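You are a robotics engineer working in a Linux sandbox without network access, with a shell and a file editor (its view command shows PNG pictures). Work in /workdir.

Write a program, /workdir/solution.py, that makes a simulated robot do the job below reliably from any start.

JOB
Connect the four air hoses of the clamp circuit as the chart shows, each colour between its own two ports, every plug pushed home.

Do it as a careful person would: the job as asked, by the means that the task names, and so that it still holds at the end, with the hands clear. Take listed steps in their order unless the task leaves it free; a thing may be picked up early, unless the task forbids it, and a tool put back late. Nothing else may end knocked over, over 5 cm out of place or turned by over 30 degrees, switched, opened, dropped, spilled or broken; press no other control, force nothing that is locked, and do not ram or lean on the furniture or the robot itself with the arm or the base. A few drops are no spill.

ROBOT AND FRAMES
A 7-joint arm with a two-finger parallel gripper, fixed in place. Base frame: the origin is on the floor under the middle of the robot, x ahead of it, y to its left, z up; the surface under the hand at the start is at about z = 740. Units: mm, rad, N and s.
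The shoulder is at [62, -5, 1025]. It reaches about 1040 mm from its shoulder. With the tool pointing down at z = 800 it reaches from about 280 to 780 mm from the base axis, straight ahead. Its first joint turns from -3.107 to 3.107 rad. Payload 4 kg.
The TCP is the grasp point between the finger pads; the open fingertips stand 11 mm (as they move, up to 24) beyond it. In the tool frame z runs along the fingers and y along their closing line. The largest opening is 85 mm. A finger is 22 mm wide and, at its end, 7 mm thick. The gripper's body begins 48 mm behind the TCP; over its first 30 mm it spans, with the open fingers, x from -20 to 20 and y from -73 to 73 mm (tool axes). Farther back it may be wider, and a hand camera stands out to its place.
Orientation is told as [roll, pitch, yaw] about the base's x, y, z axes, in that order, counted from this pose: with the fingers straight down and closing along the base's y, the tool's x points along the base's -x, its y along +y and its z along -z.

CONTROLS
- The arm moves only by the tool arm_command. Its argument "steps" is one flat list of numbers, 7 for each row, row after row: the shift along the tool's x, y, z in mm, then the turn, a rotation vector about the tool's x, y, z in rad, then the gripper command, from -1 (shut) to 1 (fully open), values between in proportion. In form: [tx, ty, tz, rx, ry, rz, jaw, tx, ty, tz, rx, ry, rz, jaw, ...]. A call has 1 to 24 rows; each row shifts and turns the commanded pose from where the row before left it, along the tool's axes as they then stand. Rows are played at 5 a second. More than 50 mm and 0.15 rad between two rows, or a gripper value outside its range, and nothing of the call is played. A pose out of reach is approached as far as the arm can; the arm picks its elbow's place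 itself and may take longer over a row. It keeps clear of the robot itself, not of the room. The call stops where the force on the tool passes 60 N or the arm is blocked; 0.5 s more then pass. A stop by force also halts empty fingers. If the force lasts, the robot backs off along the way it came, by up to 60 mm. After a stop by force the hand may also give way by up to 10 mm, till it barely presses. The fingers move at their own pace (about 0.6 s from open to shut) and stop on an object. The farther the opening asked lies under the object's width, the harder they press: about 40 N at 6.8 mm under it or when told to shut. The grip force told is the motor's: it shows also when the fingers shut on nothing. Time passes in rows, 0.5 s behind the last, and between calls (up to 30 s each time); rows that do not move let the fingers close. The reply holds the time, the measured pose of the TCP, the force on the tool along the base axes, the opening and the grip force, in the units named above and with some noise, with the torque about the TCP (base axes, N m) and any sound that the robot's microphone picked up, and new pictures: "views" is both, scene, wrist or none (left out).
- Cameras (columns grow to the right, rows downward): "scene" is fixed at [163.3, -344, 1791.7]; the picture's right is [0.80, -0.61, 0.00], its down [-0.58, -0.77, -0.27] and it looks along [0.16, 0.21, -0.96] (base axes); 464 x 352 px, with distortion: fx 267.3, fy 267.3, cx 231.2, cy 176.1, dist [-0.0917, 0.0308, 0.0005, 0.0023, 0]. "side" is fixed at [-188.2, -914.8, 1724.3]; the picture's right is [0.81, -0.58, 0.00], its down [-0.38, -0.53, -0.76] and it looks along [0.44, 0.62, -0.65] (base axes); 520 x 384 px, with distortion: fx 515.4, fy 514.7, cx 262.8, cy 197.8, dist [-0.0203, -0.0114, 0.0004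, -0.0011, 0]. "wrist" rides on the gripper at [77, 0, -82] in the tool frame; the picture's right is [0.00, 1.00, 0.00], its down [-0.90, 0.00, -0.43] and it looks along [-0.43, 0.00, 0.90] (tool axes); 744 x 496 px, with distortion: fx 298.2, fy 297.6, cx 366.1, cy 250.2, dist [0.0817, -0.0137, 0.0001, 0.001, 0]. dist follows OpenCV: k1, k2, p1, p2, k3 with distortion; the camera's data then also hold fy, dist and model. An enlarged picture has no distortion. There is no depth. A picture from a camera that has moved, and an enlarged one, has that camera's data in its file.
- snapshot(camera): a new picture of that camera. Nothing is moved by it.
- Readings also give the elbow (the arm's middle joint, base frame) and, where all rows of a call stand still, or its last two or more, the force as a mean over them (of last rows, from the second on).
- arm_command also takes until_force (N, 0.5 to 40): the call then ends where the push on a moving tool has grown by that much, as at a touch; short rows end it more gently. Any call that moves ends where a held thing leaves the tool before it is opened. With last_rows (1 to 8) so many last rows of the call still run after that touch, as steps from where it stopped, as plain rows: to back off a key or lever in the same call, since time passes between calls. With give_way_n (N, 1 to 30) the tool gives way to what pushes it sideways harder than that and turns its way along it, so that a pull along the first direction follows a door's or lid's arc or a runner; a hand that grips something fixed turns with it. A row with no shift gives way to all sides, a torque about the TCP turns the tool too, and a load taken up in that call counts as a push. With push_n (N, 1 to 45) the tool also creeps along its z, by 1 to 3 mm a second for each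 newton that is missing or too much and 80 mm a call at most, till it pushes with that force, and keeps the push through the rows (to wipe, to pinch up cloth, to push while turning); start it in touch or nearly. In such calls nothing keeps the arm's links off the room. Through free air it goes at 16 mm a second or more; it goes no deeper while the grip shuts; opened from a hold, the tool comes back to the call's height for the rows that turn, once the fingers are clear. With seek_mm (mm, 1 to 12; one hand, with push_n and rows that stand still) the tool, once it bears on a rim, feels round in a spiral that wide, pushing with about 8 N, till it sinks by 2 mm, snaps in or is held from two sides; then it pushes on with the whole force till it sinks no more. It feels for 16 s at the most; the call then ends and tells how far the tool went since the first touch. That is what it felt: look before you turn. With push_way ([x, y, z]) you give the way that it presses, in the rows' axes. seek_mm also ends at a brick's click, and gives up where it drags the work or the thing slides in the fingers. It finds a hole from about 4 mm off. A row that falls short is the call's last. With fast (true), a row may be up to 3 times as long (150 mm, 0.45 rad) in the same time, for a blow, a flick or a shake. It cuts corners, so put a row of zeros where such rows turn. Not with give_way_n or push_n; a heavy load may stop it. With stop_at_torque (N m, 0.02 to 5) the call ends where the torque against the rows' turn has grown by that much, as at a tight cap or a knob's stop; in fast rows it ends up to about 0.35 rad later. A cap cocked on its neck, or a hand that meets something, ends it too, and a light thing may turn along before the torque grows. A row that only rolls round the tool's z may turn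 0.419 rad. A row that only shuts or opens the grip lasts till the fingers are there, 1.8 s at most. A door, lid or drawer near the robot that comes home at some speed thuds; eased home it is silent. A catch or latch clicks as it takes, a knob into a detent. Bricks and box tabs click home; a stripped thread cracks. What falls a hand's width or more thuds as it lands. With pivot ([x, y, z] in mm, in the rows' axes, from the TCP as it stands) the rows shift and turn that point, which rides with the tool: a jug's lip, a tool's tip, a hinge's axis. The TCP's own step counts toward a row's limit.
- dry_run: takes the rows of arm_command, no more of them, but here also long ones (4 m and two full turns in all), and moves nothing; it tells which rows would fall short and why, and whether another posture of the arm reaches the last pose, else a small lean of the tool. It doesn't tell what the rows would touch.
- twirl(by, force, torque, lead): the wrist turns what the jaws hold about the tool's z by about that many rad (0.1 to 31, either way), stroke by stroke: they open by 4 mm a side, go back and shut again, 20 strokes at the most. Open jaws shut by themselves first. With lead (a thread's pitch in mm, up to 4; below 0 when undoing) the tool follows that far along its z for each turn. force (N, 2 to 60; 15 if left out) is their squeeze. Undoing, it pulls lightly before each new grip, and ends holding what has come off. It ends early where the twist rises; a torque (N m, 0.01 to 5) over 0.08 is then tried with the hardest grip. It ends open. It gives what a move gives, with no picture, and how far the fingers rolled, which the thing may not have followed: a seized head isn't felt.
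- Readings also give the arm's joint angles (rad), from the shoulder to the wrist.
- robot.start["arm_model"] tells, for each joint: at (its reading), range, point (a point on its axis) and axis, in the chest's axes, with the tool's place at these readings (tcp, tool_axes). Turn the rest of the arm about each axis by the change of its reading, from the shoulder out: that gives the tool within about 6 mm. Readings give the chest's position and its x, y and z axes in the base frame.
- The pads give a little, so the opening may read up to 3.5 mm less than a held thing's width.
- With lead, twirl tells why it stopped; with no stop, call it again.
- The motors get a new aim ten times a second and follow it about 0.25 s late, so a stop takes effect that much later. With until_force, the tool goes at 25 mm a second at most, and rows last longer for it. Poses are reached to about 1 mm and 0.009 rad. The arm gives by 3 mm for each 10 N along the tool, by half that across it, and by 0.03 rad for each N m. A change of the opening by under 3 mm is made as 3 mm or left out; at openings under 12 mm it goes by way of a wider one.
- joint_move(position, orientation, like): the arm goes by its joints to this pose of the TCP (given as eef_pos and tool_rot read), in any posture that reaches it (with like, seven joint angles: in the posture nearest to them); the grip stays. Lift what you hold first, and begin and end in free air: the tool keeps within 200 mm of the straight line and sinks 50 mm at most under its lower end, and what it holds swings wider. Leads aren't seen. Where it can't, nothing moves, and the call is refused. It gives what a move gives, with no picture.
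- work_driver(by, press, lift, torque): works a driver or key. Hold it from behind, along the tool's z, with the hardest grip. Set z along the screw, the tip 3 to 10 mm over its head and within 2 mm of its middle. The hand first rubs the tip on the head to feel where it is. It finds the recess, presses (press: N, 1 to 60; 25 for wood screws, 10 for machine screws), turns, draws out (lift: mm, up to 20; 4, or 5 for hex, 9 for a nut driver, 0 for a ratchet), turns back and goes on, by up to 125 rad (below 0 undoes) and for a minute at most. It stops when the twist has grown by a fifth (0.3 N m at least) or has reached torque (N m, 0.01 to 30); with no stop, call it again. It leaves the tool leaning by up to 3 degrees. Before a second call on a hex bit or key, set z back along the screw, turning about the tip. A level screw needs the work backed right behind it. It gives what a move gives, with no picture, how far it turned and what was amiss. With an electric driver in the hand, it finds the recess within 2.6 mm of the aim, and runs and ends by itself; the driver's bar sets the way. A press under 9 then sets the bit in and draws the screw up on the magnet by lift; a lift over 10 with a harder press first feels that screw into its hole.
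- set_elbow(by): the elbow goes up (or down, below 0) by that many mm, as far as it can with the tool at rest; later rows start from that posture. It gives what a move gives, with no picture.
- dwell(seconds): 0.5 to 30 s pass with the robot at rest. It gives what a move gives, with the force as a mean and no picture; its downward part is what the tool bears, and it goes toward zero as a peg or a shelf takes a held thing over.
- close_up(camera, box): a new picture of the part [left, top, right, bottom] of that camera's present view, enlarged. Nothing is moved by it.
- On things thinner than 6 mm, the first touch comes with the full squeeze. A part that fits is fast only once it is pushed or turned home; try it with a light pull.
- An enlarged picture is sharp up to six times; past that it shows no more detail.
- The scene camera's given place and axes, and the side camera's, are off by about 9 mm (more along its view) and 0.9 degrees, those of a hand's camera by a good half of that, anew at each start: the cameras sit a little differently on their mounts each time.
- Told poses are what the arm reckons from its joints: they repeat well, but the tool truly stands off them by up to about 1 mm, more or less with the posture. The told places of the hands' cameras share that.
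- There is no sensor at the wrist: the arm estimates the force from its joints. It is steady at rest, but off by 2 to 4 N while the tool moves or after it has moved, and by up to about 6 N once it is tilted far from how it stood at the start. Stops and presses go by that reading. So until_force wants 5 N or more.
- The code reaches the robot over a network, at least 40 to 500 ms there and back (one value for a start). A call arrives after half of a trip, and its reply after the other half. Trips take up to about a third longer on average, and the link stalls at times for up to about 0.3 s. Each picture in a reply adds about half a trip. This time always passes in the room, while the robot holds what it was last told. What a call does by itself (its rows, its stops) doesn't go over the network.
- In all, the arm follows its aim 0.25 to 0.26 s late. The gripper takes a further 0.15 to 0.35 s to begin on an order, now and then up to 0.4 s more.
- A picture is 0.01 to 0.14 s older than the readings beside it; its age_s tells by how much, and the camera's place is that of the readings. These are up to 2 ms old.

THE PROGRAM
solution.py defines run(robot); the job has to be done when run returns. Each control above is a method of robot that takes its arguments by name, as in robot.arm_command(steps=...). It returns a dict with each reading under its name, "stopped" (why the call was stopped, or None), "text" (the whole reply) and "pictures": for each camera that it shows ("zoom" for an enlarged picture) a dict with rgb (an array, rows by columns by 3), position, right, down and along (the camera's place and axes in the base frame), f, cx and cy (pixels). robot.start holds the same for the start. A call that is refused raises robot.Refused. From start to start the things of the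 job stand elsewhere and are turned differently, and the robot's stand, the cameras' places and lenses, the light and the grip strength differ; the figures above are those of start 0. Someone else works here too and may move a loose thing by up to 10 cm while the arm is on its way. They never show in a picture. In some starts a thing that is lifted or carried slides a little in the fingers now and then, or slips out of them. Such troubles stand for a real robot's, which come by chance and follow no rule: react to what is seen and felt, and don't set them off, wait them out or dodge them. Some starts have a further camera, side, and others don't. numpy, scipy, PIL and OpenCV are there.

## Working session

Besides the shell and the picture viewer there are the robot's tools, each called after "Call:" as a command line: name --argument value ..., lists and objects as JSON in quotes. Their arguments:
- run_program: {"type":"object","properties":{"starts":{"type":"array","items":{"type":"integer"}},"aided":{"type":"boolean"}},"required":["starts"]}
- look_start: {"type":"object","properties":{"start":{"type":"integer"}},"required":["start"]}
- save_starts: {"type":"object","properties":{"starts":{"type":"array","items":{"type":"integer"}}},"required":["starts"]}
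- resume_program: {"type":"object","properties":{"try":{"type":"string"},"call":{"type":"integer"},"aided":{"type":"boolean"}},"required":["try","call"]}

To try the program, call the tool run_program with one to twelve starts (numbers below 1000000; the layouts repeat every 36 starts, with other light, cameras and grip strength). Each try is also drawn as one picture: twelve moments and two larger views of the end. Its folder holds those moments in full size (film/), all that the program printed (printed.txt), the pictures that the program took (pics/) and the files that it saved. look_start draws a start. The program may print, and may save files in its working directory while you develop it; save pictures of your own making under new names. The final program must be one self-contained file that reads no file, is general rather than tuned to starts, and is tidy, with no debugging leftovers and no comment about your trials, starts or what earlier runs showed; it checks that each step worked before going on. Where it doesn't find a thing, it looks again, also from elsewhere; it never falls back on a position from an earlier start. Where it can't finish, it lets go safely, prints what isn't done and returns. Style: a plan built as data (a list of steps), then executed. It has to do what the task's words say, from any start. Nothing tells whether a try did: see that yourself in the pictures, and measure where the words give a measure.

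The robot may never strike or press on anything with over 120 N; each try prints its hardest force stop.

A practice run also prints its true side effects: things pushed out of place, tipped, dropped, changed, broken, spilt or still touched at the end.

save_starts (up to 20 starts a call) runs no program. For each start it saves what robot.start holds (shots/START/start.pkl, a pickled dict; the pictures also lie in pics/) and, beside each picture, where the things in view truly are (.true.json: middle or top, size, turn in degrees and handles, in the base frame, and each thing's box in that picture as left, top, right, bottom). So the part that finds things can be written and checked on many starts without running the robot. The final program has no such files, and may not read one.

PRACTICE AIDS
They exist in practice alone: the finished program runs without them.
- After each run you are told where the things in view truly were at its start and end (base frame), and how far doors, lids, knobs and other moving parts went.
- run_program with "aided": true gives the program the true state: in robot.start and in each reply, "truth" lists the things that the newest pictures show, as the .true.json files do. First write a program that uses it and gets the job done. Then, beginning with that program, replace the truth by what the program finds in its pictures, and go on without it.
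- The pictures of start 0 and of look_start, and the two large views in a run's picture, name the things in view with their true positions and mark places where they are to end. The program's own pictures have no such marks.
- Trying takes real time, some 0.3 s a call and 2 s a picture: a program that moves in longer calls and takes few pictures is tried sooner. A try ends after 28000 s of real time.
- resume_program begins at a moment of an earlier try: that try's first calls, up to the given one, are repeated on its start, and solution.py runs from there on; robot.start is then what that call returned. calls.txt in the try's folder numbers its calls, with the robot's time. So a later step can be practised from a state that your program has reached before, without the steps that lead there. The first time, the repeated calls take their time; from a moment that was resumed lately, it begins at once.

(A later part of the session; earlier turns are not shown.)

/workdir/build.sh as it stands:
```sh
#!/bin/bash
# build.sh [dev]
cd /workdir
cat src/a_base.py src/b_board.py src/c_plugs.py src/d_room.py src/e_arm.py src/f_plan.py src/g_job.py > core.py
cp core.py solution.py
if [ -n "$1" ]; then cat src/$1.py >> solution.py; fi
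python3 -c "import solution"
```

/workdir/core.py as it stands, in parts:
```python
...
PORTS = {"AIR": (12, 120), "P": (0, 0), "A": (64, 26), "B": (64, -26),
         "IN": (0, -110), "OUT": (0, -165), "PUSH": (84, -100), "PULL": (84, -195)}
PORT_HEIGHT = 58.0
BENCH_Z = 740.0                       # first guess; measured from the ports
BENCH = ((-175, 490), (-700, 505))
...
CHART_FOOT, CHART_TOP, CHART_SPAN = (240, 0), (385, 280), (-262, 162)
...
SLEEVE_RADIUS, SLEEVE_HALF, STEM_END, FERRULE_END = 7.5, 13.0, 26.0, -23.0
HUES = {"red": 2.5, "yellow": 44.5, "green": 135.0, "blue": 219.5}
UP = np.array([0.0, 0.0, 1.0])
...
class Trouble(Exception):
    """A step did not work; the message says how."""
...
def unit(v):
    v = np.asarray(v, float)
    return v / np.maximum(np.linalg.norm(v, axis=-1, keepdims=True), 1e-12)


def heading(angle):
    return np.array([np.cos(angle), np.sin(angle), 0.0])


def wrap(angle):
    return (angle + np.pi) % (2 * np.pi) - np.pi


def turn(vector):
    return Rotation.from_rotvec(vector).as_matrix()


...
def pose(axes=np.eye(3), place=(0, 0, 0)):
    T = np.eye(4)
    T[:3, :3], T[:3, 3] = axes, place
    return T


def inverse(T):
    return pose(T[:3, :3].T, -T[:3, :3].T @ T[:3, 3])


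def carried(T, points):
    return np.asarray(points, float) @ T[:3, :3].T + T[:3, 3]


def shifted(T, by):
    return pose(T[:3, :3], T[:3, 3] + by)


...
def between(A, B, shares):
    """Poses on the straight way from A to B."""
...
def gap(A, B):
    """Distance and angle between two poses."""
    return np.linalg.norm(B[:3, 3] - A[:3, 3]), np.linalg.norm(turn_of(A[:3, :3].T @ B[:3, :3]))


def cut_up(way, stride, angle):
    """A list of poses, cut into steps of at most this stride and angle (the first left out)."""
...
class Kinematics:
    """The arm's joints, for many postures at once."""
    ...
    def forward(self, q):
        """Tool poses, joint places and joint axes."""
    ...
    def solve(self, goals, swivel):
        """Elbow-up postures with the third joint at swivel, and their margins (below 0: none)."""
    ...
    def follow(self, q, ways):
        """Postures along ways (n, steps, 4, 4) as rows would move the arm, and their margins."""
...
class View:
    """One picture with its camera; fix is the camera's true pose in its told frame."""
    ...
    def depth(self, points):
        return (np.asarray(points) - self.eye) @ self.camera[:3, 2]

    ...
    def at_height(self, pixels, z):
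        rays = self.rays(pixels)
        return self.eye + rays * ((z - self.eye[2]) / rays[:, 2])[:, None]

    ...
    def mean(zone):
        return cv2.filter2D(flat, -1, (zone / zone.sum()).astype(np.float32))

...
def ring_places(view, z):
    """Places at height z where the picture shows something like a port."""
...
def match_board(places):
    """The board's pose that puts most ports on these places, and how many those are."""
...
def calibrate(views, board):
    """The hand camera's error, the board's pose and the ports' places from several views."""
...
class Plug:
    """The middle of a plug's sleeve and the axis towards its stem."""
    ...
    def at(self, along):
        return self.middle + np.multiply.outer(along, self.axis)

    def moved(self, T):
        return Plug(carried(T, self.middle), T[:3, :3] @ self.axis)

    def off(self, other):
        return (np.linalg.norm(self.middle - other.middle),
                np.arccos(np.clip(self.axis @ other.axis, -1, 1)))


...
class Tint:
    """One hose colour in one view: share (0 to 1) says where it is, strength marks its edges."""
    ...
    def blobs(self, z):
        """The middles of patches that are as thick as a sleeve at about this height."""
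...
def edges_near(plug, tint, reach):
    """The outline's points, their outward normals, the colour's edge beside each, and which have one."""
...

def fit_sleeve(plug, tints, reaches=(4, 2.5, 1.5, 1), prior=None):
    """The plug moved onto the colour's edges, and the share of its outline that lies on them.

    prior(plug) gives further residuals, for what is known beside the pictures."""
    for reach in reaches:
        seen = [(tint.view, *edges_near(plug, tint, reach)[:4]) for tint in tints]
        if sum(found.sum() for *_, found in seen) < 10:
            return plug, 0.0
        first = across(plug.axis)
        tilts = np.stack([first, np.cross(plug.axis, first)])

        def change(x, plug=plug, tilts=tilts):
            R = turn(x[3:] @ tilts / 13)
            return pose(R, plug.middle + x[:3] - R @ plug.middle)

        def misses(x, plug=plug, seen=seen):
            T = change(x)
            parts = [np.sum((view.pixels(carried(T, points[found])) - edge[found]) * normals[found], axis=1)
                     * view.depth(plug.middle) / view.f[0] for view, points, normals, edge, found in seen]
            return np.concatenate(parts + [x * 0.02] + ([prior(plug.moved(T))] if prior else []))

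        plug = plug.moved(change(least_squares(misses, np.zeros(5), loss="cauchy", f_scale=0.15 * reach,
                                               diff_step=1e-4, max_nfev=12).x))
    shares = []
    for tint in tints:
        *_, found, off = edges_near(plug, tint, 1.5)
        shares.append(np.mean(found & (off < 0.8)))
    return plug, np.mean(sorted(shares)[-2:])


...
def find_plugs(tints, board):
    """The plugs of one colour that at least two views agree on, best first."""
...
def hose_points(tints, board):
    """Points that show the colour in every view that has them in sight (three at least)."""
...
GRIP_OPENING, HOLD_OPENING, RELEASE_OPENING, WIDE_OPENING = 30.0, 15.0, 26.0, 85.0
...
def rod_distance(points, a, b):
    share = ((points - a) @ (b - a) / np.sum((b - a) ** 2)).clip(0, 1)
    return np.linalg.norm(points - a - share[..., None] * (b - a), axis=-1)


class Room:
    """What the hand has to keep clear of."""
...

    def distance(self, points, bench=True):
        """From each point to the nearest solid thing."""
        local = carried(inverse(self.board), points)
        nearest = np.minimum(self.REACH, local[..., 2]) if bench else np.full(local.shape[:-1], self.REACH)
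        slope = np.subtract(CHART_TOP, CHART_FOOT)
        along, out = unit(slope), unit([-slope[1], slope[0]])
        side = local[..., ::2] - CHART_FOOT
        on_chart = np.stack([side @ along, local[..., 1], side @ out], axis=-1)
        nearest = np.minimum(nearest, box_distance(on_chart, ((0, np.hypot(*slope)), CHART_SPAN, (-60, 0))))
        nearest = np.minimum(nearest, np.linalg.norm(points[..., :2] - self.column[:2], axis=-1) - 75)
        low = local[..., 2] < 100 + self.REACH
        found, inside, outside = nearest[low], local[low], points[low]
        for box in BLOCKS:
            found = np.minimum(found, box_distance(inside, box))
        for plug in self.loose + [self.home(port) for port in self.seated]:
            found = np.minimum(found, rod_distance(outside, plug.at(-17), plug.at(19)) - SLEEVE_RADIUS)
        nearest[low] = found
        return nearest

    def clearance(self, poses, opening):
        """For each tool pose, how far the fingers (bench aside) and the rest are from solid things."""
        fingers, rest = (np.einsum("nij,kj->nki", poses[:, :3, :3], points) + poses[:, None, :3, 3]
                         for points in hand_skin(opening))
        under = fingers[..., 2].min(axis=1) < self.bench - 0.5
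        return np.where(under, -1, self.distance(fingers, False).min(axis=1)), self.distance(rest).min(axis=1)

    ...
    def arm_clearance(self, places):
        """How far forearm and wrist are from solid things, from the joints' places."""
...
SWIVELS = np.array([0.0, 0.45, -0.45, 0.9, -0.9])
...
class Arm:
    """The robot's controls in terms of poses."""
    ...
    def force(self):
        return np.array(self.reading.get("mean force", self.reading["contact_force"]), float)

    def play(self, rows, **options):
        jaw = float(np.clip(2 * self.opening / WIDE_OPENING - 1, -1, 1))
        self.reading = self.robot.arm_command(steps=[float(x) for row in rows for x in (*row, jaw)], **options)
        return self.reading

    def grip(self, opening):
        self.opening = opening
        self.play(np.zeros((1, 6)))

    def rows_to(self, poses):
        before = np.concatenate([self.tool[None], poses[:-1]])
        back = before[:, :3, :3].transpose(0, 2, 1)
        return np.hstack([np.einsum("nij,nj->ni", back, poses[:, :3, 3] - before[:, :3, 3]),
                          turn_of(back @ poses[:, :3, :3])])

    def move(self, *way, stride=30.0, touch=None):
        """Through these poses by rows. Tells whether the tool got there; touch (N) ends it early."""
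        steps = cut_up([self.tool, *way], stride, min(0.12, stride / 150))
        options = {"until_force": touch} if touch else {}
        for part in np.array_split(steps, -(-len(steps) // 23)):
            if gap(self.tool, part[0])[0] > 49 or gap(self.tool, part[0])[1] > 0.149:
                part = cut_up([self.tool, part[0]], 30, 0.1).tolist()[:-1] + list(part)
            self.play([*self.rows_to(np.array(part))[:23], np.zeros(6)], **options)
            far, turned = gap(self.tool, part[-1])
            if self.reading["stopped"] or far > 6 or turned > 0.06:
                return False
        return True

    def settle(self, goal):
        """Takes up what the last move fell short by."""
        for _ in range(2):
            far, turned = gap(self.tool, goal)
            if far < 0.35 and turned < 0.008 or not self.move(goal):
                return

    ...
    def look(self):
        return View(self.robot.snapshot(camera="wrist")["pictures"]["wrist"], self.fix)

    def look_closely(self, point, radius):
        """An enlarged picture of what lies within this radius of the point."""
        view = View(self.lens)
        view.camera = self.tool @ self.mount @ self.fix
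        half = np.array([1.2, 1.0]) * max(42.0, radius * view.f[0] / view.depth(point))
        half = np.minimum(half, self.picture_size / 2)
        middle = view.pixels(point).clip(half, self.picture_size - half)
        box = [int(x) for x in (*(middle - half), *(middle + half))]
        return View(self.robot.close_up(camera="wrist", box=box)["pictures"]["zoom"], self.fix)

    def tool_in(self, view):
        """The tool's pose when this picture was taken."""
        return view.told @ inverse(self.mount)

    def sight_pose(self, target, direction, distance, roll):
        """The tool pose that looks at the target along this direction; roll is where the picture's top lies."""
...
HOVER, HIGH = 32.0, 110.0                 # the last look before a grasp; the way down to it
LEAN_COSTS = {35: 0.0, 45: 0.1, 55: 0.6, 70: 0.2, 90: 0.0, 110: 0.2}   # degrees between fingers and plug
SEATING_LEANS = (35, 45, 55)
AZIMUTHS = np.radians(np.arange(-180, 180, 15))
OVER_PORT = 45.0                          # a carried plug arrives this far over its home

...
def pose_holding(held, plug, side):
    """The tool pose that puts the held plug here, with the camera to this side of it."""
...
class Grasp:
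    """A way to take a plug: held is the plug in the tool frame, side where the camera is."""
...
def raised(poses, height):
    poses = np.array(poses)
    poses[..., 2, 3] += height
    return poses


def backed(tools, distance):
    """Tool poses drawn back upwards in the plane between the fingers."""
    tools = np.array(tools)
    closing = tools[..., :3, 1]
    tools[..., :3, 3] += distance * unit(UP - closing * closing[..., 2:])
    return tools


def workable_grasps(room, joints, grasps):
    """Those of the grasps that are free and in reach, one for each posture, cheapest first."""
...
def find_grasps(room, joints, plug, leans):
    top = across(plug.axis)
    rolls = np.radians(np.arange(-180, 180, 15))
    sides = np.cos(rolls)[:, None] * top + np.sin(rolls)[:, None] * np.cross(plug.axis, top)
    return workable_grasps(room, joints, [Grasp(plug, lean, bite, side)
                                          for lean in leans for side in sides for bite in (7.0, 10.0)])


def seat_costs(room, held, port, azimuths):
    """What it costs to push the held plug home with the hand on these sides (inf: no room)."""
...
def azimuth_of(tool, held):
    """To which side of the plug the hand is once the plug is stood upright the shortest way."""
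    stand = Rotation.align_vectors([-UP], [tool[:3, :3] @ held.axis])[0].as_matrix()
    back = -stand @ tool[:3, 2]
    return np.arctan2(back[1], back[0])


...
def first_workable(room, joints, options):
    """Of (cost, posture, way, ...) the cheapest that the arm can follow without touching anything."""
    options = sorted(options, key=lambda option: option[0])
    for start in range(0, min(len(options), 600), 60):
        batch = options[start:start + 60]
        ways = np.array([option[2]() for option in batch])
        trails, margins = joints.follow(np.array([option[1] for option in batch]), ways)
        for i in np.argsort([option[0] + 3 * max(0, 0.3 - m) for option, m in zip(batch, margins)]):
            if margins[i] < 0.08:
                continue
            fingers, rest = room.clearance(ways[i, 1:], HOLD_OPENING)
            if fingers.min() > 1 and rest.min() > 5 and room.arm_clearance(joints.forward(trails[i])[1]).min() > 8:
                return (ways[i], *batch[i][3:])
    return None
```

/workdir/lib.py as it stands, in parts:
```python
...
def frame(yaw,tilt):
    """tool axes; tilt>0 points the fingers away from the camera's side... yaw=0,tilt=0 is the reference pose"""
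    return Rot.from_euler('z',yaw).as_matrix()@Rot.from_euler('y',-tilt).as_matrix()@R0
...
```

```bash
cd /workdir; cat >> src/f_plan.py <<'EOF'
def plan_seating(room, joints, grasps, routes):
    """The cheapest (way, grasp, port) that takes a plug by a route to the route's port.

    A route is (cost, port, stations), the stations being a function of the plug."""
    options, costs = [], {}
    for grasp in grasps[:14]:
        start = azimuth_of(grasp.tool, grasp.held)
        for cost, port, stations in routes:
            key = (port, *grasp.held.middle)
            if key not in costs:
                costs[key] = seat_costs(room, grasp.held, port, AZIMUTHS)
            for azimuth, seating in zip(AZIMUTHS, costs[key]):
                short = wrap(azimuth - start)
                for swing in (short, short - np.copysign(2 * np.pi, short)):
                    if np.isfinite(seating) and abs(swing) < 4:
                        way = functools.partial(carry_way, grasp.tool, grasp.held, stations(grasp.plug), swing)
                        options.append((grasp.cost + cost + seating + 0.15 * abs(swing), grasp.q, way, grasp, port))
    return first_workable(room, joints, options)


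def arrival(room, port):
    """The last stations of every carry: over the port, and home."""
    home = room.home(port).middle
    return [(home + 110 * UP, 1, 1), (home + OVER_PORT * UP, 1, 1), (home, 1, 1)]


def tethered_route(room, port):
    """For a plug whose mate is home: up, across and down."""
    def stations(plug):
        return [(plug.middle + 45 * UP, 0, 0), (np.r_[plug.middle[:2], room.bench + 130], 0.3, 0),
                (np.r_[(plug.middle[:2] + room.ports[port][:2]) / 2, room.bench + 190], 0.8, 0.5)] + arrival(room, port)
    return 0.0, port, stations


def lying(room, x, y, angle):
    """A plug that lies on the bench, from its place and heading in the board frame."""
    return Plug([x, y, SLEEVE_RADIUS], heading(angle)).moved(room.board)


def ease(room, joints, plugs):
    """For each of these plugs, the cost of the best plain leaning grasp (inf: none)."""
    costs = {id(plug): np.inf for plug in plugs}
    for g in workable_grasps(room, joints, [Grasp(plug, lean, 7.0, UP) for plug in plugs for lean in (35, 45)]):
        costs[id(g.plug)] = min(costs[id(g.plug)], g.cost)
    return np.array(list(costs.values()))


def laying_routes(room, joints, ports):
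    """For a free hose: routes on which its other plug is laid out along the board, easy to take."""
    routes = []
    for port, lane, sign in itertools.product(ports, LANES, (1, -1)):
        x, y = PORTS[port]
        if abs(lane - x) > 135:
            continue
        spot = y + sign * 125
        mates = [lying(room, lane + dx, spot, sign * np.pi / 2 + turned) for dx in (-20, 20) for turned in (-0.4, 0, 0.4)]
        room.seated[port] = None
        cost = ease(room, joints, mates).clip(0, 3).mean()
        del room.seated[port]
        strip = carried(room.board, [[lane, spot + sign * 130, 0], [lane, spot - sign * 100, 0]])
        cost += 0.02 * min(50, np.sum(rod_distance(room.hoses, *strip) < 50))
        down, along = carried(room.board, [[lane, spot + sign * 40, 0], [lane, spot - sign * 200, 0]])

        def stations(plug, down=down, along=along, port=port):
            return [(plug.middle + 45 * UP, 0, 0), (np.r_[plug.middle[:2], room.bench + 200], 0.3, 0),
                    (np.r_[plug.middle[:2], room.bench + HANG + 90], 0.7, 0), (down + (HANG + 90) * UP, 1, 0.7),
                    (down + HANG * UP, 1, 1), (along + 150 * UP, 1, 1)] + arrival(room, port)
        routes.append((cost, port, stations))
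    return routes


def plan_shift(room, joints, grasps, anchor):
    """The cheapest (way, grasp) that lays a plug where it is easy to take; anchor is its mate's port."""
    spots = [lying(room, x, y, angle) for x, y in SPOTS for angle in np.radians(np.arange(0, 360, 30))]
    if anchor is not None:
        reach = [spot.at(FERRULE_END) - anchor for spot in spots]
        spots = [spot for spot, way in zip(spots, reach) if np.linalg.norm(way) < 190 and unit(way) @ spot.axis > -0.2]
    else:
        spots = [spot for spot in spots if min(spot.off(g.plug)[0] for g in grasps) < 260]
    middles = np.array([spot.middle for spot in spots]).reshape(-1, 3)
    spots = [spot for spot, free in zip(spots, room.distance(middles, False)) if free >= room.REACH]
    costs = ease(room, joints, spots)
    near = [lambda d=d: 0 for d in ()]
    options = []
    for spot, cost in zip(spots, costs):
        beside = [c for other, c in zip(spots, costs) if other.off(spot)[0] < 1 and other.off(spot)[1] < 0.6]
        cost += np.mean(np.minimum(beside, 3)) + 0.03 * min(30, np.sum(rod_distance(room.hoses, spot.at(-90), spot.at(30)) < 35))
        for g in grasps[:8] if np.isfinite(cost) else []:
            far, turned = g.plug.off(spot)
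            way = functools.partial(shift_way, room, g, spot)
            options.append((g.cost + cost + far / 300 + 0.25 * turned, g.q, way, g))
    return first_workable(room, joints, options)


def shift_way(room, grasp, spot):
    """Tool poses that lift the held plug and lay it on the spot, stem first."""
    level = Rotation.align_vectors([unit(grasp.plug.axis * [1, 1, 0])], [grasp.plug.axis])[0].as_matrix()
    swing = wrap(np.arctan2(*spot.axis[1::-1]) - np.arctan2(*grasp.plug.axis[1::-1]))
    axes = turn(swing * UP) @ level @ grasp.tool[:3, :3]
    laid = pose(axes, spot.middle - axes @ grasp.held.middle)
    way = [grasp.tool, backed(grasp.tool, 45), raised(grasp.tool, 125), shifted(laid, 125 * UP - 50 * spot.axis),
           raised(laid, 30), raised(laid, 1.5)]
    return np.concatenate([between(A, B, np.arange(1, 6) / 5) for A, B in zip(way, way[1:])])


EOF
python3 - <<'EOF'
p='/workdir/src/f_plan.py'; s=open(p).read()
s=s.replace("    near = [lambda d=d: 0 for d in ()]\n","")
s=s.replace('''OVER_PORT = 45.0 ''','''HANG = 250.0                              # how far a free plug hangs under its upright mate
LANES = (-105.0, 185.0)                   # board frame x of the free bench before and behind the board
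SPOTS = [*itertools.product(LANES, range(-420, 330, 45)),
         *itertools.product((-50, 5, 60, 115), (-420, -375, -330, 235, 280, 325))]
OVER_PORT = 45.0 ''')
s=s.replace('''            fingers, rest = room.clearance(ways[i, 1:], HOLD_OPENING)
            if fingers.min() > 1 and''','''            fingers, rest = room.clearance(ways[i, 2:-3], HOLD_OPENING)
            if fingers.min() > 1 and''')
open(p,'w').write(s)
EOF
cat > src/g_job.py <<'EOF'
# ------------------------------------------------------------------ the job
class Job:
    """The steps of the job and what is known about the bench."""

    def __init__(self, robot):
        self.arm = Arm(robot)
        self.joints = self.arm.joints
        self.column = np.array(robot.start["chest position"], float)
        self.room = None
        self.hints = {}                   # colour -> where its loose plugs were last

    # ---- getting about
    def travel(self, q, exactly=True):
        """Over the things on the bench to this posture."""
        arm, room = self.arm, self.room
        count = 2 + int(np.abs(q - arm.q).max() / 0.12)
        line = self.joints.forward(np.linspace(arm.q, q, count))[0]
        line[0] = arm.tool
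        for height in (200, 170, 140) if room else ():
            over = line.copy()
            over[:, 2, 3] = over[:, 2, 3].clip(room.bench + height)
            way = cut_up([line[0], *over, line[-1]], 45, 0.14)
            trail, margin = self.joints.follow(arm.q[None], way[None])
            if (margin[0] > min(0.02, self.joints.margin(arm.q) - 0.02) and np.abs(trail[0, -1] - q).max() < 1.3
                    and np.min(room.clearance(way[2::2], arm.opening), initial=99) > 15
                    and room.arm_clearance(self.joints.forward(trail[0])[1]).min() > 8):
                arm.move(*way, stride=46)
                break
        if gap(arm.tool, line[-1])[0] > 10 or np.abs(arm.q - q).max() > (0.15 if exactly else 0.7):
            if not arm.swing(q):
                raise Trouble("the arm did not get where it was sent")

    def go_to_see(self, target, lean, distance, roll=None):
        """Brings the camera to look at the target, leaning from straight down. Tells whether it can."""
        outward = np.arctan2(*(target - self.column)[1::-1])
        rolls = (outward if roll is None else roll) + np.array([0, 0.4, -0.4, 0.9, -0.9])
        for share in (1.0, 0.7, 0.4):
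            goals = np.array([self.arm.sight_pose(target, share * np.r_[lean, 0] - UP, distance, r) for r in rolls])
            options = []
            for swivel in SWIVELS:
                q, margin = self.joints.solve(goals, swivel)
                cost = np.abs(rolls - rolls[0]) + abs(swivel) + 3 * (0.3 - margin).clip(0)
                options += [(cost[i], i, q[i]) for i in np.nonzero(margin > 0.08)[0]]
            for _, i, q in sorted(options, key=lambda option: option[0]):
                if not self.room or np.min(self.room.clearance(goals[i:i + 1], self.arm.opening)) > 25:
                    self.travel(q, exactly=False)
                    return True
        return False

    # ---- the board
    def survey(self):
        """Finds the board and calibrates the hand camera on its ports."""
        bearing = 0.5 * np.arctan2(*self.arm.tool[1::-1, 3]) - 0.2
        for turned, radius in itertools.product((0, -0.6, 0.6, -1.2, 1.2), (460, 600)):
            self.room = None
            if not self.go_to_see(radius * heading(bearing + turned) + BENCH_Z * UP, (0, 0), 400):
                continue
            views = [self.arm.look()]
            board, count = match_board(ring_places(views[0], BENCH_Z + PORT_HEIGHT))
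            if count >= 5 and self.measure_board(board, views):
                return
        raise Trouble("the board was not found")

    def measure_board(self, board, views):
        self.room = Room(board, {}, self.column)
        yaw = np.arctan2(board[1, 0], board[0, 0])
        for place, lean, distance, roll in SURVEY_VIEWS:
            if self.go_to_see(carried(board, place), board[:2, :2] @ lean, distance, yaw + roll):
                views.append(self.arm.look())
        result = calibrate(views, board)
        if result is None:
            return False
        self.arm.fix, board, ports = result
        self.room = Room(board, ports, self.column)
        for view in views:
            view.camera = view.told @ self.arm.fix
        for colour in HUES:
            self.take_hint(colour, views[::-1])
        return True

    # ---- finding plugs
    def take_hint(self, colour, views):
        """Notes where the first of the views that shows loose plugs of this colour has them."""
        room = self.room
        seated = [room.home(port).middle for port in room.seated]
        for view in views:
            pixels = Tint(view, colour, room.board).blobs(room.bench + 10)
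            pixels = [p for p in pixels if all(np.linalg.norm(p - view.pixels(s)) * view.depth(s) / view.f[0] > 13 for s in seated)]
            places = [p for p in (view.at_height(pixels, room.bench + 10) if pixels else []) if room.is_open(p)]
            if places:
                self.hints[colour] = np.mean([p for p in places if np.linalg.norm(p - places[0]) < 150], axis=0)
                return True
        return False

    def views_round(self, target):
        """Three enlarged pictures of the target from different sides."""
        out = (target - self.column)[:2]
        outward = np.arctan2(out[1], out[0])
        views = []
        for angle in (2.1, 0, -2.1):
            lean = unit(out) * np.clip((np.linalg.norm(out) - 520) / 800, -0.3, 0.3) + 0.33 * heading(outward + angle)[:2]
            if self.go_to_see(target, lean, 300):
                views.append(self.arm.look_closely(target, 150))
        return views

    def loose_plugs(self, tints):
        room = self.room
        plugs = [plug for plug in find_plugs(tints, room.board)
                 if all(plug.off(room.home(port))[0] > 10 for port in room.seated)]
        return [room.settled(plug) for plug in plugs]

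    def locate(self, colour):
        """The loose plugs of this colour and the pictures' tints; the room learns what lies round them."""
        room = self.room
        for search in [None, None, *SEARCH_VIEWS]:
            if search is not None:
                if not (self.go_to_see(carried(room.board, search), (0, 0), 420)
                        and self.take_hint(colour, [self.arm.look()])):
                    continue
            if colour not in self.hints:
                continue
            target = self.hints.pop(colour)
            views = self.views_round(target)
            if len(views) < 2:
                continue
            tints = {name: [Tint(view, name, room.board) for view in views] for name in HUES}
            plugs = self.loose_plugs(tints[colour])[:2]
            if plugs:
                self.hints[colour] = np.mean([plug.middle for plug in plugs], axis=0)
                room.loose = [plug for name in HUES if name != colour for plug in self.loose_plugs(tints[name])]
                cloud = np.concatenate([hose_points(tints[name], room.board) for name in HUES])
                for plug in plugs:
                    cloud = cloud[rod_distance(cloud, plug.at(-45), plug.at(20)) > 14]
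                room.hoses = cloud
                return plugs, tints[colour]
            if search is None:
                self.take_hint(colour, views)
        raise Trouble(f"no loose {colour} plug was found")

    def grasps_of(self, plugs, leans):
        room, others, grasps = self.room, self.room.loose, []
        for plug in plugs:
            room.loose = others + [mate for mate in plugs if mate is not plug]
            grasps += find_grasps(room, self.joints, plug, leans)
        room.loose = others
        return sorted(grasps, key=lambda g: g.cost)

    # ---- handling a plug
    def pick(self, colour, grasp, tints):
        """Takes the plug, after a last look from just over it."""
        arm, room = self.arm, self.room
        arm.opening = GRIP_OPENING
        self.travel(grasp.q_high)
        if not arm.move(backed(grasp.tool, HOVER), stride=25):
            raise Trouble("the way down to the plug is blocked")
        close = Tint(arm.look_closely(grasp.plug.middle, 35), colour, room.board)
        plug, _ = fit_sleeve(grasp.plug, [*tints, close, close], (3, 1.5, 1))
        if agreement(plug, close) < 0.4 or plug.off(grasp.plug)[0] > 5:
            raise Trouble("the plug is no longer where it was")
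        goal = pose_holding(grasp.held, room.settled(plug), grasp.side)
        arm.move(backed(goal, 14))
        arm.move(goal, stride=5, touch=10)
        if gap(arm.tool, goal)[0] > 4:
            raise Trouble("the fingers met something on the way down")
        arm.settle(goal)
        arm.grip(0)
        self.check_grip()

    def check_grip(self):
        if not 12.5 < self.arm.reading["grip_width"] < 17:
            raise Trouble("the plug is not between the fingers")

    def carry(self, way):
        for part in np.array_split(way, -(-len(way) // 10)):
            if not self.arm.move(*part, stride=25):
                raise Trouble("the carry was stopped")
            self.check_grip()

    def look_at_held(self, colour, held):
        """The plug in the tool frame, measured; and the picture."""
        self.check_grip()
        view = self.arm.look_closely(carried(self.arm.tool, held.at(14)), 42)
        tool, tint = self.arm.tool_in(view), Tint(view, colour, self.room.board)

        def prior(plug):
            now = plug.moved(inverse(tool))
            return np.r_[3 * now.middle[1], 30 * now.axis[1], 0.25 * (now.middle - held.middle), 5 * (now.axis - held.axis)]

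        plug, quality = fit_sleeve(held.moved(tool), [tint], (8, 4, 2, 1), prior)
        if quality < 0.4:
            raise Trouble("the plug is not seen between the fingers")
        return plug.moved(inverse(tool)), view

    def seat(self, colour, port, held):
        """From over the port: aims the stem at the bore and pushes the plug home."""
        arm, room = self.arm, self.room
        side = -arm.tool[:3, 2]
        held, _ = self.look_at_held(colour, held)
        home = pose_holding(held, room.home(port), side)
        arm.move(raised(home, STEM_END - SLEEVE_HALF + 6), stride=12, touch=10)
        arm.settle(raised(home, STEM_END - SLEEVE_HALF + 6))
        held, view = self.look_at_held(colour, held)
        home = pose_holding(held, room.home(port), side)
        arm.settle(raised(home, STEM_END - SLEEVE_HALF + 4))
        rest = arm.force
        arm.play([arm.row(-1.5 * UP)] * 8, until_force=9)
        snapped = arm.heard("snap")
        if arm.tool[2, 3] - home[2, 3] > STEM_END - SLEEVE_HALF - 3:
            arm.play(np.zeros((2, 6)), push_n=25, seek_mm=4, push_way=(-arm.tool[2, :3]).tolist())
            snapped = arm.heard("snap")
        while not snapped and (arm.force - rest)[2] < 47 and not arm.reading["stopped"] == "force":
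            if arm.tool[2, 3] < home[2, 3] - 8:
                break
            arm.play([arm.row(-1.0 * UP)] * 2 + [np.zeros(6)])
            snapped = arm.heard("snap")
        arm.play([arm.row((arm.force - rest) / 4.0), np.zeros(6)])
        if not snapped:
            raise Trouble("the plug did not snap home")
        room.seated[port] = colour

    def let_go(self):
        """Opens the fingers a little and draws them back."""
        arm = self.arm
        arm.grip(RELEASE_OPENING)
        away = shifted(arm.tool, -45 * arm.tool[:3, 2])
        arm.move(away, stride=12)
        arm.move(raised(away, max(0, self.room.bench + 190 - away[2, 3])))

    def lay_down(self, goal):
        self.arm.move(goal, stride=6, touch=8)
        self.arm.grip(GRIP_OPENING)
        self.arm.move(backed(self.arm.tool, 60), raised(self.arm.tool, 150))

    def recover(self):
        """Puts down what may be held and lifts the hand."""
        arm = self.arm
        arm.grip(GRIP_OPENING)
        arm.move(raised(arm.tool, max(0, self.room.bench + 190 - arm.tool[2, 3])), stride=15)

    def fit_one(self, colour, ports):
        """Brings a plug of this colour home in one of the ports, or to a better place for that."""
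        room = self.room
        free = [port for port in ports if port not in room.seated]
        anchor = None if len(free) == 2 else room.home(next(p for p in ports if p not in free)).at(FERRULE_END)
        plugs, tints = self.locate(colour)
        grasps = self.grasps_of(plugs, SEATING_LEANS)
        routes = grasps and (laying_routes(room, self.joints, free) if anchor is None else [tethered_route(room, free[0])])
        if plan := plan_seating(room, self.joints, grasps, routes):
            way, grasp, port = plan
            self.pick(colour, grasp, tints)
            self.carry(way[2:-5])
            if anchor is None:
                self.hints[colour] = np.r_[way[24, :2, 3], room.bench + 10]
            self.seat(colour, port, grasp.held)
            self.let_go()
        elif (grasps := self.grasps_of(plugs, LEAN_COSTS)) and (plan := plan_shift(room, self.joints, grasps, anchor)):
            way, grasp = plan
            self.pick(colour, grasp, tints)
            self.carry(way[2:-4])
            self.hints[colour] = carried(way[-1], grasp.held.middle)
            self.lay_down(way[-1])
        else:
            raise Trouble("no plug lies where it can be taken")

    def connect(self, colour, *ports):
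        for _ in range(8):
            try:
                self.fit_one(colour, ports)
            except Trouble as trouble:
                print(f"{colour} hose: {trouble}")
                self.recover()
            if all(port in self.room.seated for port in ports):
                return
        raise Trouble(f"the {colour} hose is not connected")


# Looks at the board: place and lean in the board frame, the camera's distance and roll.
SURVEY_VIEWS = [((40, -40, 58), (0, 0), 230, 0), ((40, -40, 58), (0, 0.5), 230, 1.5), ((40, -40, 58), (0.5, 0), 230, 0),
                ((40, -40, 58), (0, -0.5), 230, -1.5), ((0, 220, 0), (0.1, 0), 360, 0), ((0, -320, 0), (0.1, 0), 360, 0)]
SEARCH_VIEWS = [(0, -50, 0), (0, -350, 0), (0, 250, 0), (150, -50, 0), (100, -500, 0), (100, 380, 0)]

PLAN = [(Job.survey,),
        (Job.connect, "yellow", "OUT", "PUSH"),
        (Job.connect, "blue", "AIR", "P"),
        (Job.connect, "green", "B", "PULL"),
        (Job.connect, "red", "A", "IN")]


def run(robot):
    job = Job(robot)
    for step, *arguments in PLAN:
        try:
            step(job, *arguments)
        except Trouble as trouble:
            print(f"Not done: {trouble}.")
            return
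EOF
python3 - <<'EOF'
p='/workdir/src/d_room.py'; s=open(p).read()
s=s.replace('''    def distance(self, points, bench=True):''','''    def is_open(self, point):
        """Whether this place is on the bench and not hidden by the chart."""
        x, y, _ = carried(inverse(self.board), point)
        on_chart = x > CHART_FOOT[0] and CHART_SPAN[0] - 40 < y < CHART_SPAN[1] + 40
        return BENCH[0][0] - 30 < x < BENCH[0][1] and BENCH[1][0] < y < BENCH[1][1] and not on_chart

    def settled(self, plug):
        """The plug laid flat on the bench if it was measured nearly so."""
        if abs(plug.middle[2] - self.bench - SLEEVE_RADIUS) > 2 or abs(plug.axis[2]) > 0.17:
            return plug
        return Plug(np.r_[plug.middle[:2], self.bench + SLEEVE_RADIUS], plug.axis * [1, 1, 0])

    def distance(self, points, bench=True):''')
open(p,'w').write(s)
p='/workdir/src/c_plugs.py'; s=open(p).read()
s=s.replace('''    shares = []
    for tint in tints:
        *_, found, off = edges_near(plug, tint, 1.5)
        shares.append(np.mean(found & (off < 0.8)))
    return plug, np.mean(sorted(shares)[-2:])
''','''    return plug, np.mean(sorted(agreement(plug, tint) for tint in tints)[-2:])
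''')
s=s.replace('''def fit_sleeve(plug''','''def agreement(plug, tint):
    """The share of the sleeve's outline that lies on the colour's edges."""
    *_, found, off = edges_near(plug, tint, 1.5)
    return np.mean(found & (off < 0.8))


def fit_sleeve(plug''')
open(p,'w').write(s)
p='/workdir/src/e_arm.py'; s=open(p).read()
s=s.replace('''    def rows_to(self''','''    def heard(self, sound):
        return any(line.startswith("heard") and sound in line for line in self.reading["text"].splitlines())

    def row(self, shift):
        """The row for a shift that is given in the base frame."""
        return np.r_[shift @ self.tool[:3, :3], 0, 0, 0]

    def rows_to(self''')
old=s[s.index('        steps = cut_up([self.tool, *way]'):s.index('    def settle(')]
s=s.replace(old,'''        options = {"until_force": touch} if touch else {}
        steps = cut_up([self.tool, *way], stride, min(0.141, stride / 200))
        for part in np.array_split(steps, -(-len(steps) // 20)):
            part = np.concatenate([cut_up([self.tool, part[0]], 48, 0.145), part[1:]])
            self.play([*self.rows_to(part), np.zeros(6)], **options)
            far, turned = gap(self.tool, part[-1])
            if self.reading["stopped"] or far > 6 or turned > 0.06:
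                return False
        return True

''')
s=s.replace('''        return np.array(self.reading.get("mean force", self.reading["contact_force"]), float)''','''        return np.array(self.reading["contact_force"], float)''')
s=s.replace('''        half = np.array([1.2, 1.0]) * max(42.0, radius * view.f[0] / view.depth(point))''','''        half = np.array([1.5, 1.0]) * max(42.0, radius * view.f[0] / view.depth(point))''')
open(p,'w').write(s)
EOF
cat > src/dev.py <<'EOF'

# ================= development hooks =================
import pickle, time as _time
np.set_printoptions(precision=1, suppress=True, linewidth=200)
LOG = open('log.txt', 'w') if __import__('os').path.basename(__import__('os').getcwd()) != 'workdir' else None
DUMP = []
def log(*a):
    if LOG: print(*a, file=LOG, flush=True)
class Spy:
    def __init__(s, r): s.r = r; s.start = r.start; s.Refused = r.Refused; s.n = 0; s.truth = []; s.pic = None
    def __getattr__(s, name):
        f = getattr(s.r, name)
        def call(**k):
            s.n += 1
            try: o = f(**k)
            except s.Refused as e:
                log(s.n, 'REFUSED', name, str(e)[:150]); raise
            if o.get('truth') is not None:
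                t = o['truth']; s.truth = t['things'] if isinstance(t, dict) else t
            if name in ('close_up', 'snapshot'): s.pic = o['pictures']
            extra = [l for l in o['text'].split('\n') if l.startswith('heard')]
            if o.get('stopped') or extra or name == 'joint_move' or 'push_n' in k or VERBOSE[0]:
                log('   #%d' % s.n, name, {a: b for a, b in k.items() if a in ('until_force', 'push_n', 'seek_mm')}, 'stopped:', o.get('stopped'), extra, o.get('eef_pos'), 'F', o.get('contact_force'), 'w', o.get('grip_width'))
            return o
        return call
VERBOSE = [0]
def B(job, p): return carried(inverse(job.room.board), p)
def BP(job, p):
    q = p.moved(inverse(job.room.board)); return f"{q.middle} h{np.degrees(np.arctan2(q.axis[1], q.axis[0])):.0f} t{np.degrees(np.arcsin(q.axis[2])):.0f}"
def true_plugs(job, colour): return [x for x in job.arm.robot.truth if x['name'] == colour + ' hose plug']
def err(job, colour, p):
    t = true_plugs(job, colour)
    if not t: return ''
    x = min(t, key=lambda x: np.linalg.norm(p.middle - x['centre']))
    return f"err {p.at(1.5) - x['centre']} tilt {x['tilt']}"
def hook(cls, name, before=None, after=None):
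    f = getattr(cls, name)
    def g(self, *a, **k):
        if before: before(self, *a, **k)
        try: r = f(self, *a, **k)
        except Trouble as e:
            log('   #%d TROUBLE in' % (self.arm.robot.n if hasattr(self, 'arm') else 0), name, e); raise
        if after: after(self, r, *a, **k)
        return r
    setattr(cls, name, g)
def N(job): return '#%d' % job.arm.robot.n
hook(Job, 'survey', after=lambda j, r: log(N(j), 'board', j.room.board[:3, 3], np.degrees(np.arctan2(j.room.board[1, 0], j.room.board[0, 0])).round(1), 'fix', j.arm.fix[:3, 3], {c: B(j, h)[:2].round() for c, h in j.hints.items()}))
def _loc(j, r, c):
    log(N(j), 'locate', c, [BP(j, p) + ' ' + err(j, c, p) for p in r[0]], 'others', len(j.room.loose), 'cloud', len(j.room.hoses))
    pickle.dump(dict(room=j.room.__dict__, plugs=[p.__dict__ for p in r[0]], colour=c, q=j.arm.q, fix=j.arm.fix, loose=[p.__dict__ for p in j.room.loose]) | dict(room={k: v for k, v in j.room.__dict__.items() if k != 'loose'}), open('loc%03d.pkl' % j.arm.robot.n, 'wb'))
hook(Job, 'locate', after=_loc)
hook(Job, 'pick', before=lambda j, c, g, t: log(N(j), 'pick', BP(j, g.plug), 'lean %.0f cost %.2f' % (np.degrees(np.arctan2(g.held.axis[0], g.held.axis[2])), g.cost), 'roll %.2f' % g.tool[2, 1], g.q.round(1)),
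     after=lambda j, r, *a: log(N(j), ' picked w', j.arm.reading['grip_width'], 'F', j.arm.force))
def _held(j, r, c, h):
    p = r[0].moved(j.arm.tool_in(r[1]))
    log(N(j), ' held', r[0].middle, 'd', r[0].middle - h.middle, 'lean %.1f' % np.degrees(np.arctan2(r[0].axis[0], r[0].axis[2])), err(j, c, p))
hook(Job, 'look_at_held', after=_held)
def _seat0(j, c, port, h):
    VERBOSE[0] = SEAT_VERBOSE
    b = j.room.board[:3, :3].T @ -j.arm.tool[:3, 2]
    log(N(j), 'seat', c, port, 'az %.0f' % np.degrees(np.arctan2(b[1], b[0])), j.arm.q.round(1))
def _seat1(j, r, c, port, h):
    VERBOSE[0] = 0; log(N(j), ' seated')
SEAT_VERBOSE = 1
hook(Job, 'seat', before=_seat0, after=_seat1)
hook(Job, 'lay_down', after=lambda j, r, g: log(N(j), 'laid at', B(j, g[:3, 3])))
def _rec(j): VERBOSE[0] = 0
hook(Job, 'recover', before=_rec)
for _n in ('fit_one', 'carry', 'travel'): hook(Job, _n)
_run = run
def run(robot):
    spy = Spy(robot); t = _time.process_time()
    _run(spy)
    log('calls', spy.n, 'cpu', round(_time.process_time() - t))
EOF
./build.sh dev
cat > t10.py <<'EOF'
import pickle,time,numpy as np
from core import *
np.set_printoptions(precision=1,suppress=True,linewidth=170)
C=dict(yellow=('OUT','PUSH'),blue=('AIR','P'),green=('B','PULL'),red=('A','IN'))
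for s in (1,6,14,18):
    d=pickle.load(open(f'runs/010_start{s}/survey.pkl','rb')); fix,board,ports=d['res']
    st=pickle.load(open(f'shots/{s}/start.pkl','rb')); K=Kinematics(st)
    room=Room(board,ports,np.array(st['chest position']))
    views=[View(p,fix) for p in d['raw'][1:]]
    print(s,board[:3,3])
    for col in C:
        side=1 if col in('red','green') else -1
        vs=[v for v in views if abs(carried(inverse(board),v.at_height([[366,200]],740)[0])[1]-(290 if side>0 else -390))<60]
        pl=[room.settled(p) for p in find_plugs([Tint(v,col,board) for v in vs],board)]
        t0=time.time()
        g=sorted(sum([find_grasps(room,K,p,SEATING_LEANS) for p in pl],[]),key=lambda g:g.cost)
        routes=laying_routes(room,K,C[col])
        o=f'  {col} routes '+str([(r[1],round(float(r[0]),2)) for r in routes])
        plan=plan_seating(room,K,g,routes)
        if plan:
            b=board[:3,:3].T@-plan[0][-1][:3,2]
            o+=f' -> {plan[2]} az {np.degrees(np.arctan2(b[1],b[0])):.0f}'
        elif pl:
            g=sorted(sum([find_grasps(room,K,p,LEAN_COSTS) for p in pl],[]),key=lambda g:g.cost)
            plan=plan_shift(room,K,g,None) if g else None
            if plan:
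                p=plan[1].held.moved(inverse(board)@plan[0][-1]); p0=plan[1].plug.moved(inverse(board)); o+=f' shift {p0.middle} {p0.axis} -> {p.middle} {p.axis}'
        print(o,f'{time.time()-t0:.1f}s')
        for p in C[col]: room.seated[p]=col
EOF
python3 t10.py
```

```text
1 [ 380.  -379.9  740.4]
  yellow routes [('OUT', 1.2), ('OUT', 0.48), ('PUSH', 3.0), ('PUSH', 2.54)] -> OUT az 60 1.7s
  blue routes [('AIR', 0.56), ('AIR', 1.37), ('P', 1.3), ('P', 1.42)] 0.6s
  green routes [('B', 2.15), ('B', 2.54), ('PULL', 2.54), ('PULL', 1.79)] shift [139.1 218.9   7.5] [ 0.5 -0.9  0. ] -> [115. 235.   9.] [ 0.9 -0.5  0. ] 10.1s
  red routes [('A', 2.13), ('A', 2.15), ('IN', 1.29), ('IN', 1.36)] -> IN az 180 1.7s
6 [388.1  -0.3 740.5]
  yellow routes [('OUT', 1.31), ('OUT', 2.29), ('PUSH', 2.66), ('PUSH', 2.09)] -> OUT az 75 1.7s
  blue routes [('AIR', 2.28), ('AIR', 1.9), ('P', 2.55), ('P', 2.59)] -> AIR az 90 2.3s
  green routes [('B', 1.77), ('B', 2.09), ('PULL', 2.12), ('PULL', 1.69)] -> B az -75 2.3s
  red routes [('A', 1.68), ('A', 1.77), ('IN', 1.88), ('IN', 2.67)] -> IN az -90 2.0s
14 [488.  -99.7 740.7]
  yellow routes [('OUT', 1.22), ('OUT', 0.58), ('PUSH', 3.0), ('PUSH', 2.09)] shift [ -53.8 -317.     7.5] [-0.4  0.9  0. ] -> [ -50. -330.    9.] [ 0.9  0.5 -0. ] 7.4s
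  blue routes [('AIR', 1.04), ('AIR', 1.93), ('P', 1.35), ('P', 2.19)] shift [ 108.3 -309.1    7.5] [-0.2  1.   0. ] -> [  60. -375.    9.] [ 1.  0. -0.] 8.5s
  green routes [('B', 1.89), ('B', 2.09), ('PULL', 2.54), ('PULL', 1.75)] -> PULL az 150 1.9s
  red routes [('A', 1.74), ('A', 1.77), ('IN', 1.3), ('IN', 1.83)] -> IN az -90 2.2s
18 [437.3 -50.1 740.6]
  yellow routes [('OUT', 1.22), ('OUT', 1.55), ('PUSH', 2.75), ('PUSH', 2.09)] shift [ -11.7 -350.7    7.5] [-0.6  0.8  0. ] -> [   5. -330.    9.] [ 0.9  0.5 -0. ] 9.5s
  blue routes [('AIR', 1.53), ('AIR', 1.92), ('P', 2.14), ('P', 2.56)] shift [ 128.2 -353.8    7.5] [0.4 0.9 0. ] -> [ 115. -330.    9.] [ 0.9  0.5 -0. ] 7.4s
  green routes [('B', 1.77), ('B', 2.09), ('PULL', 2.54), ('PULL', 1.68)] shift [131.8 249.7   8.6] [-0.2 -0.8  0.5] -> [115. 235.   9.] [ 0.5 -0.9  0. ] 6.9s
  red routes [('A', 1.68), ('A', 1.77), ('IN', 1.35), ('IN', 2.58)] -> IN az 15 2.2s
```

Call:
run_program --starts '[1]' --aided true

```text
start 1: the program ran to its end; ended at 619 s after 294 calls; force stops 0; side effects: none; picture: runs/011_start1/film.png
truly, at the start (base frame, mm): blue air hose middle [252.0, -734.0, 743.0]; blue hose plug middle [320.0, -652.0, 747.0], turned 33.0 degrees; blue hose plug middle [359.0, -727.0, 747.0], turned 24.0 degrees; red air hose middle [610.0, -92.0, 743.0]; red hose plug middle [526.0, -159.0, 747.0], turned 69.0 degrees; red hose plug middle [601.0, -199.0, 747.0], turned 62.0 degrees; yellow air hose middle [-29.0, -614.0, 743.0]; yellow hose plug middle [58.0, -553.0, 747.0], turned 13.0 degrees; yellow hose plug middle [75.0, -636.0, 747.0], turned 0.0 degrees; green air hose middle [695.0, -238.0, 743.0]; green hose plug middle [633.0, -324.0, 747.0], turned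 68.0 degrees; green hose plug middle [715.0, -343.0, 747.0], turned 97.0 degrees
truly, at the end (base frame, mm): blue air hose middle [252.0, -734.0, 743.0]; blue hose plug middle [320.0, -652.0, 747.0], turned 33.0 degrees; blue hose plug middle [359.0, -727.0, 747.0], turned 24.0 degrees; red air hose middle [610.0, -92.0, 743.0]; red hose plug middle [526.0, -159.0, 747.0], turned 69.0 degrees; red hose plug middle [601.0, -199.0, 747.0], turned 62.0 degrees; yellow air hose middle [179.0, -429.0, 779.0]; yellow hose plug middle [115.0, -372.0, 705.0], turned -152.0 degrees; yellow hose plug middle [264.0, -497.0, 810.0], turned -13.0 degrees; green air hose middle [695.0, -238.0, 743.0]; green hose plug middle [633.0, -324.0, 747.0], turned 68.0 degrees; green hose plug middle [715.0, -343.0, 747.0], turned 97.0 degrees
yellow hose: the plug did not snap home
yellow hose: the carry was stopped
yellow hose: the plug did not snap home
yellow hose: the carry was stopped
yellow hose: the carry was stopped
yellow hose: the carry was stopped
yellow hose: no loose yellow plug was found
Not done: the yellow hose is not connected.
```

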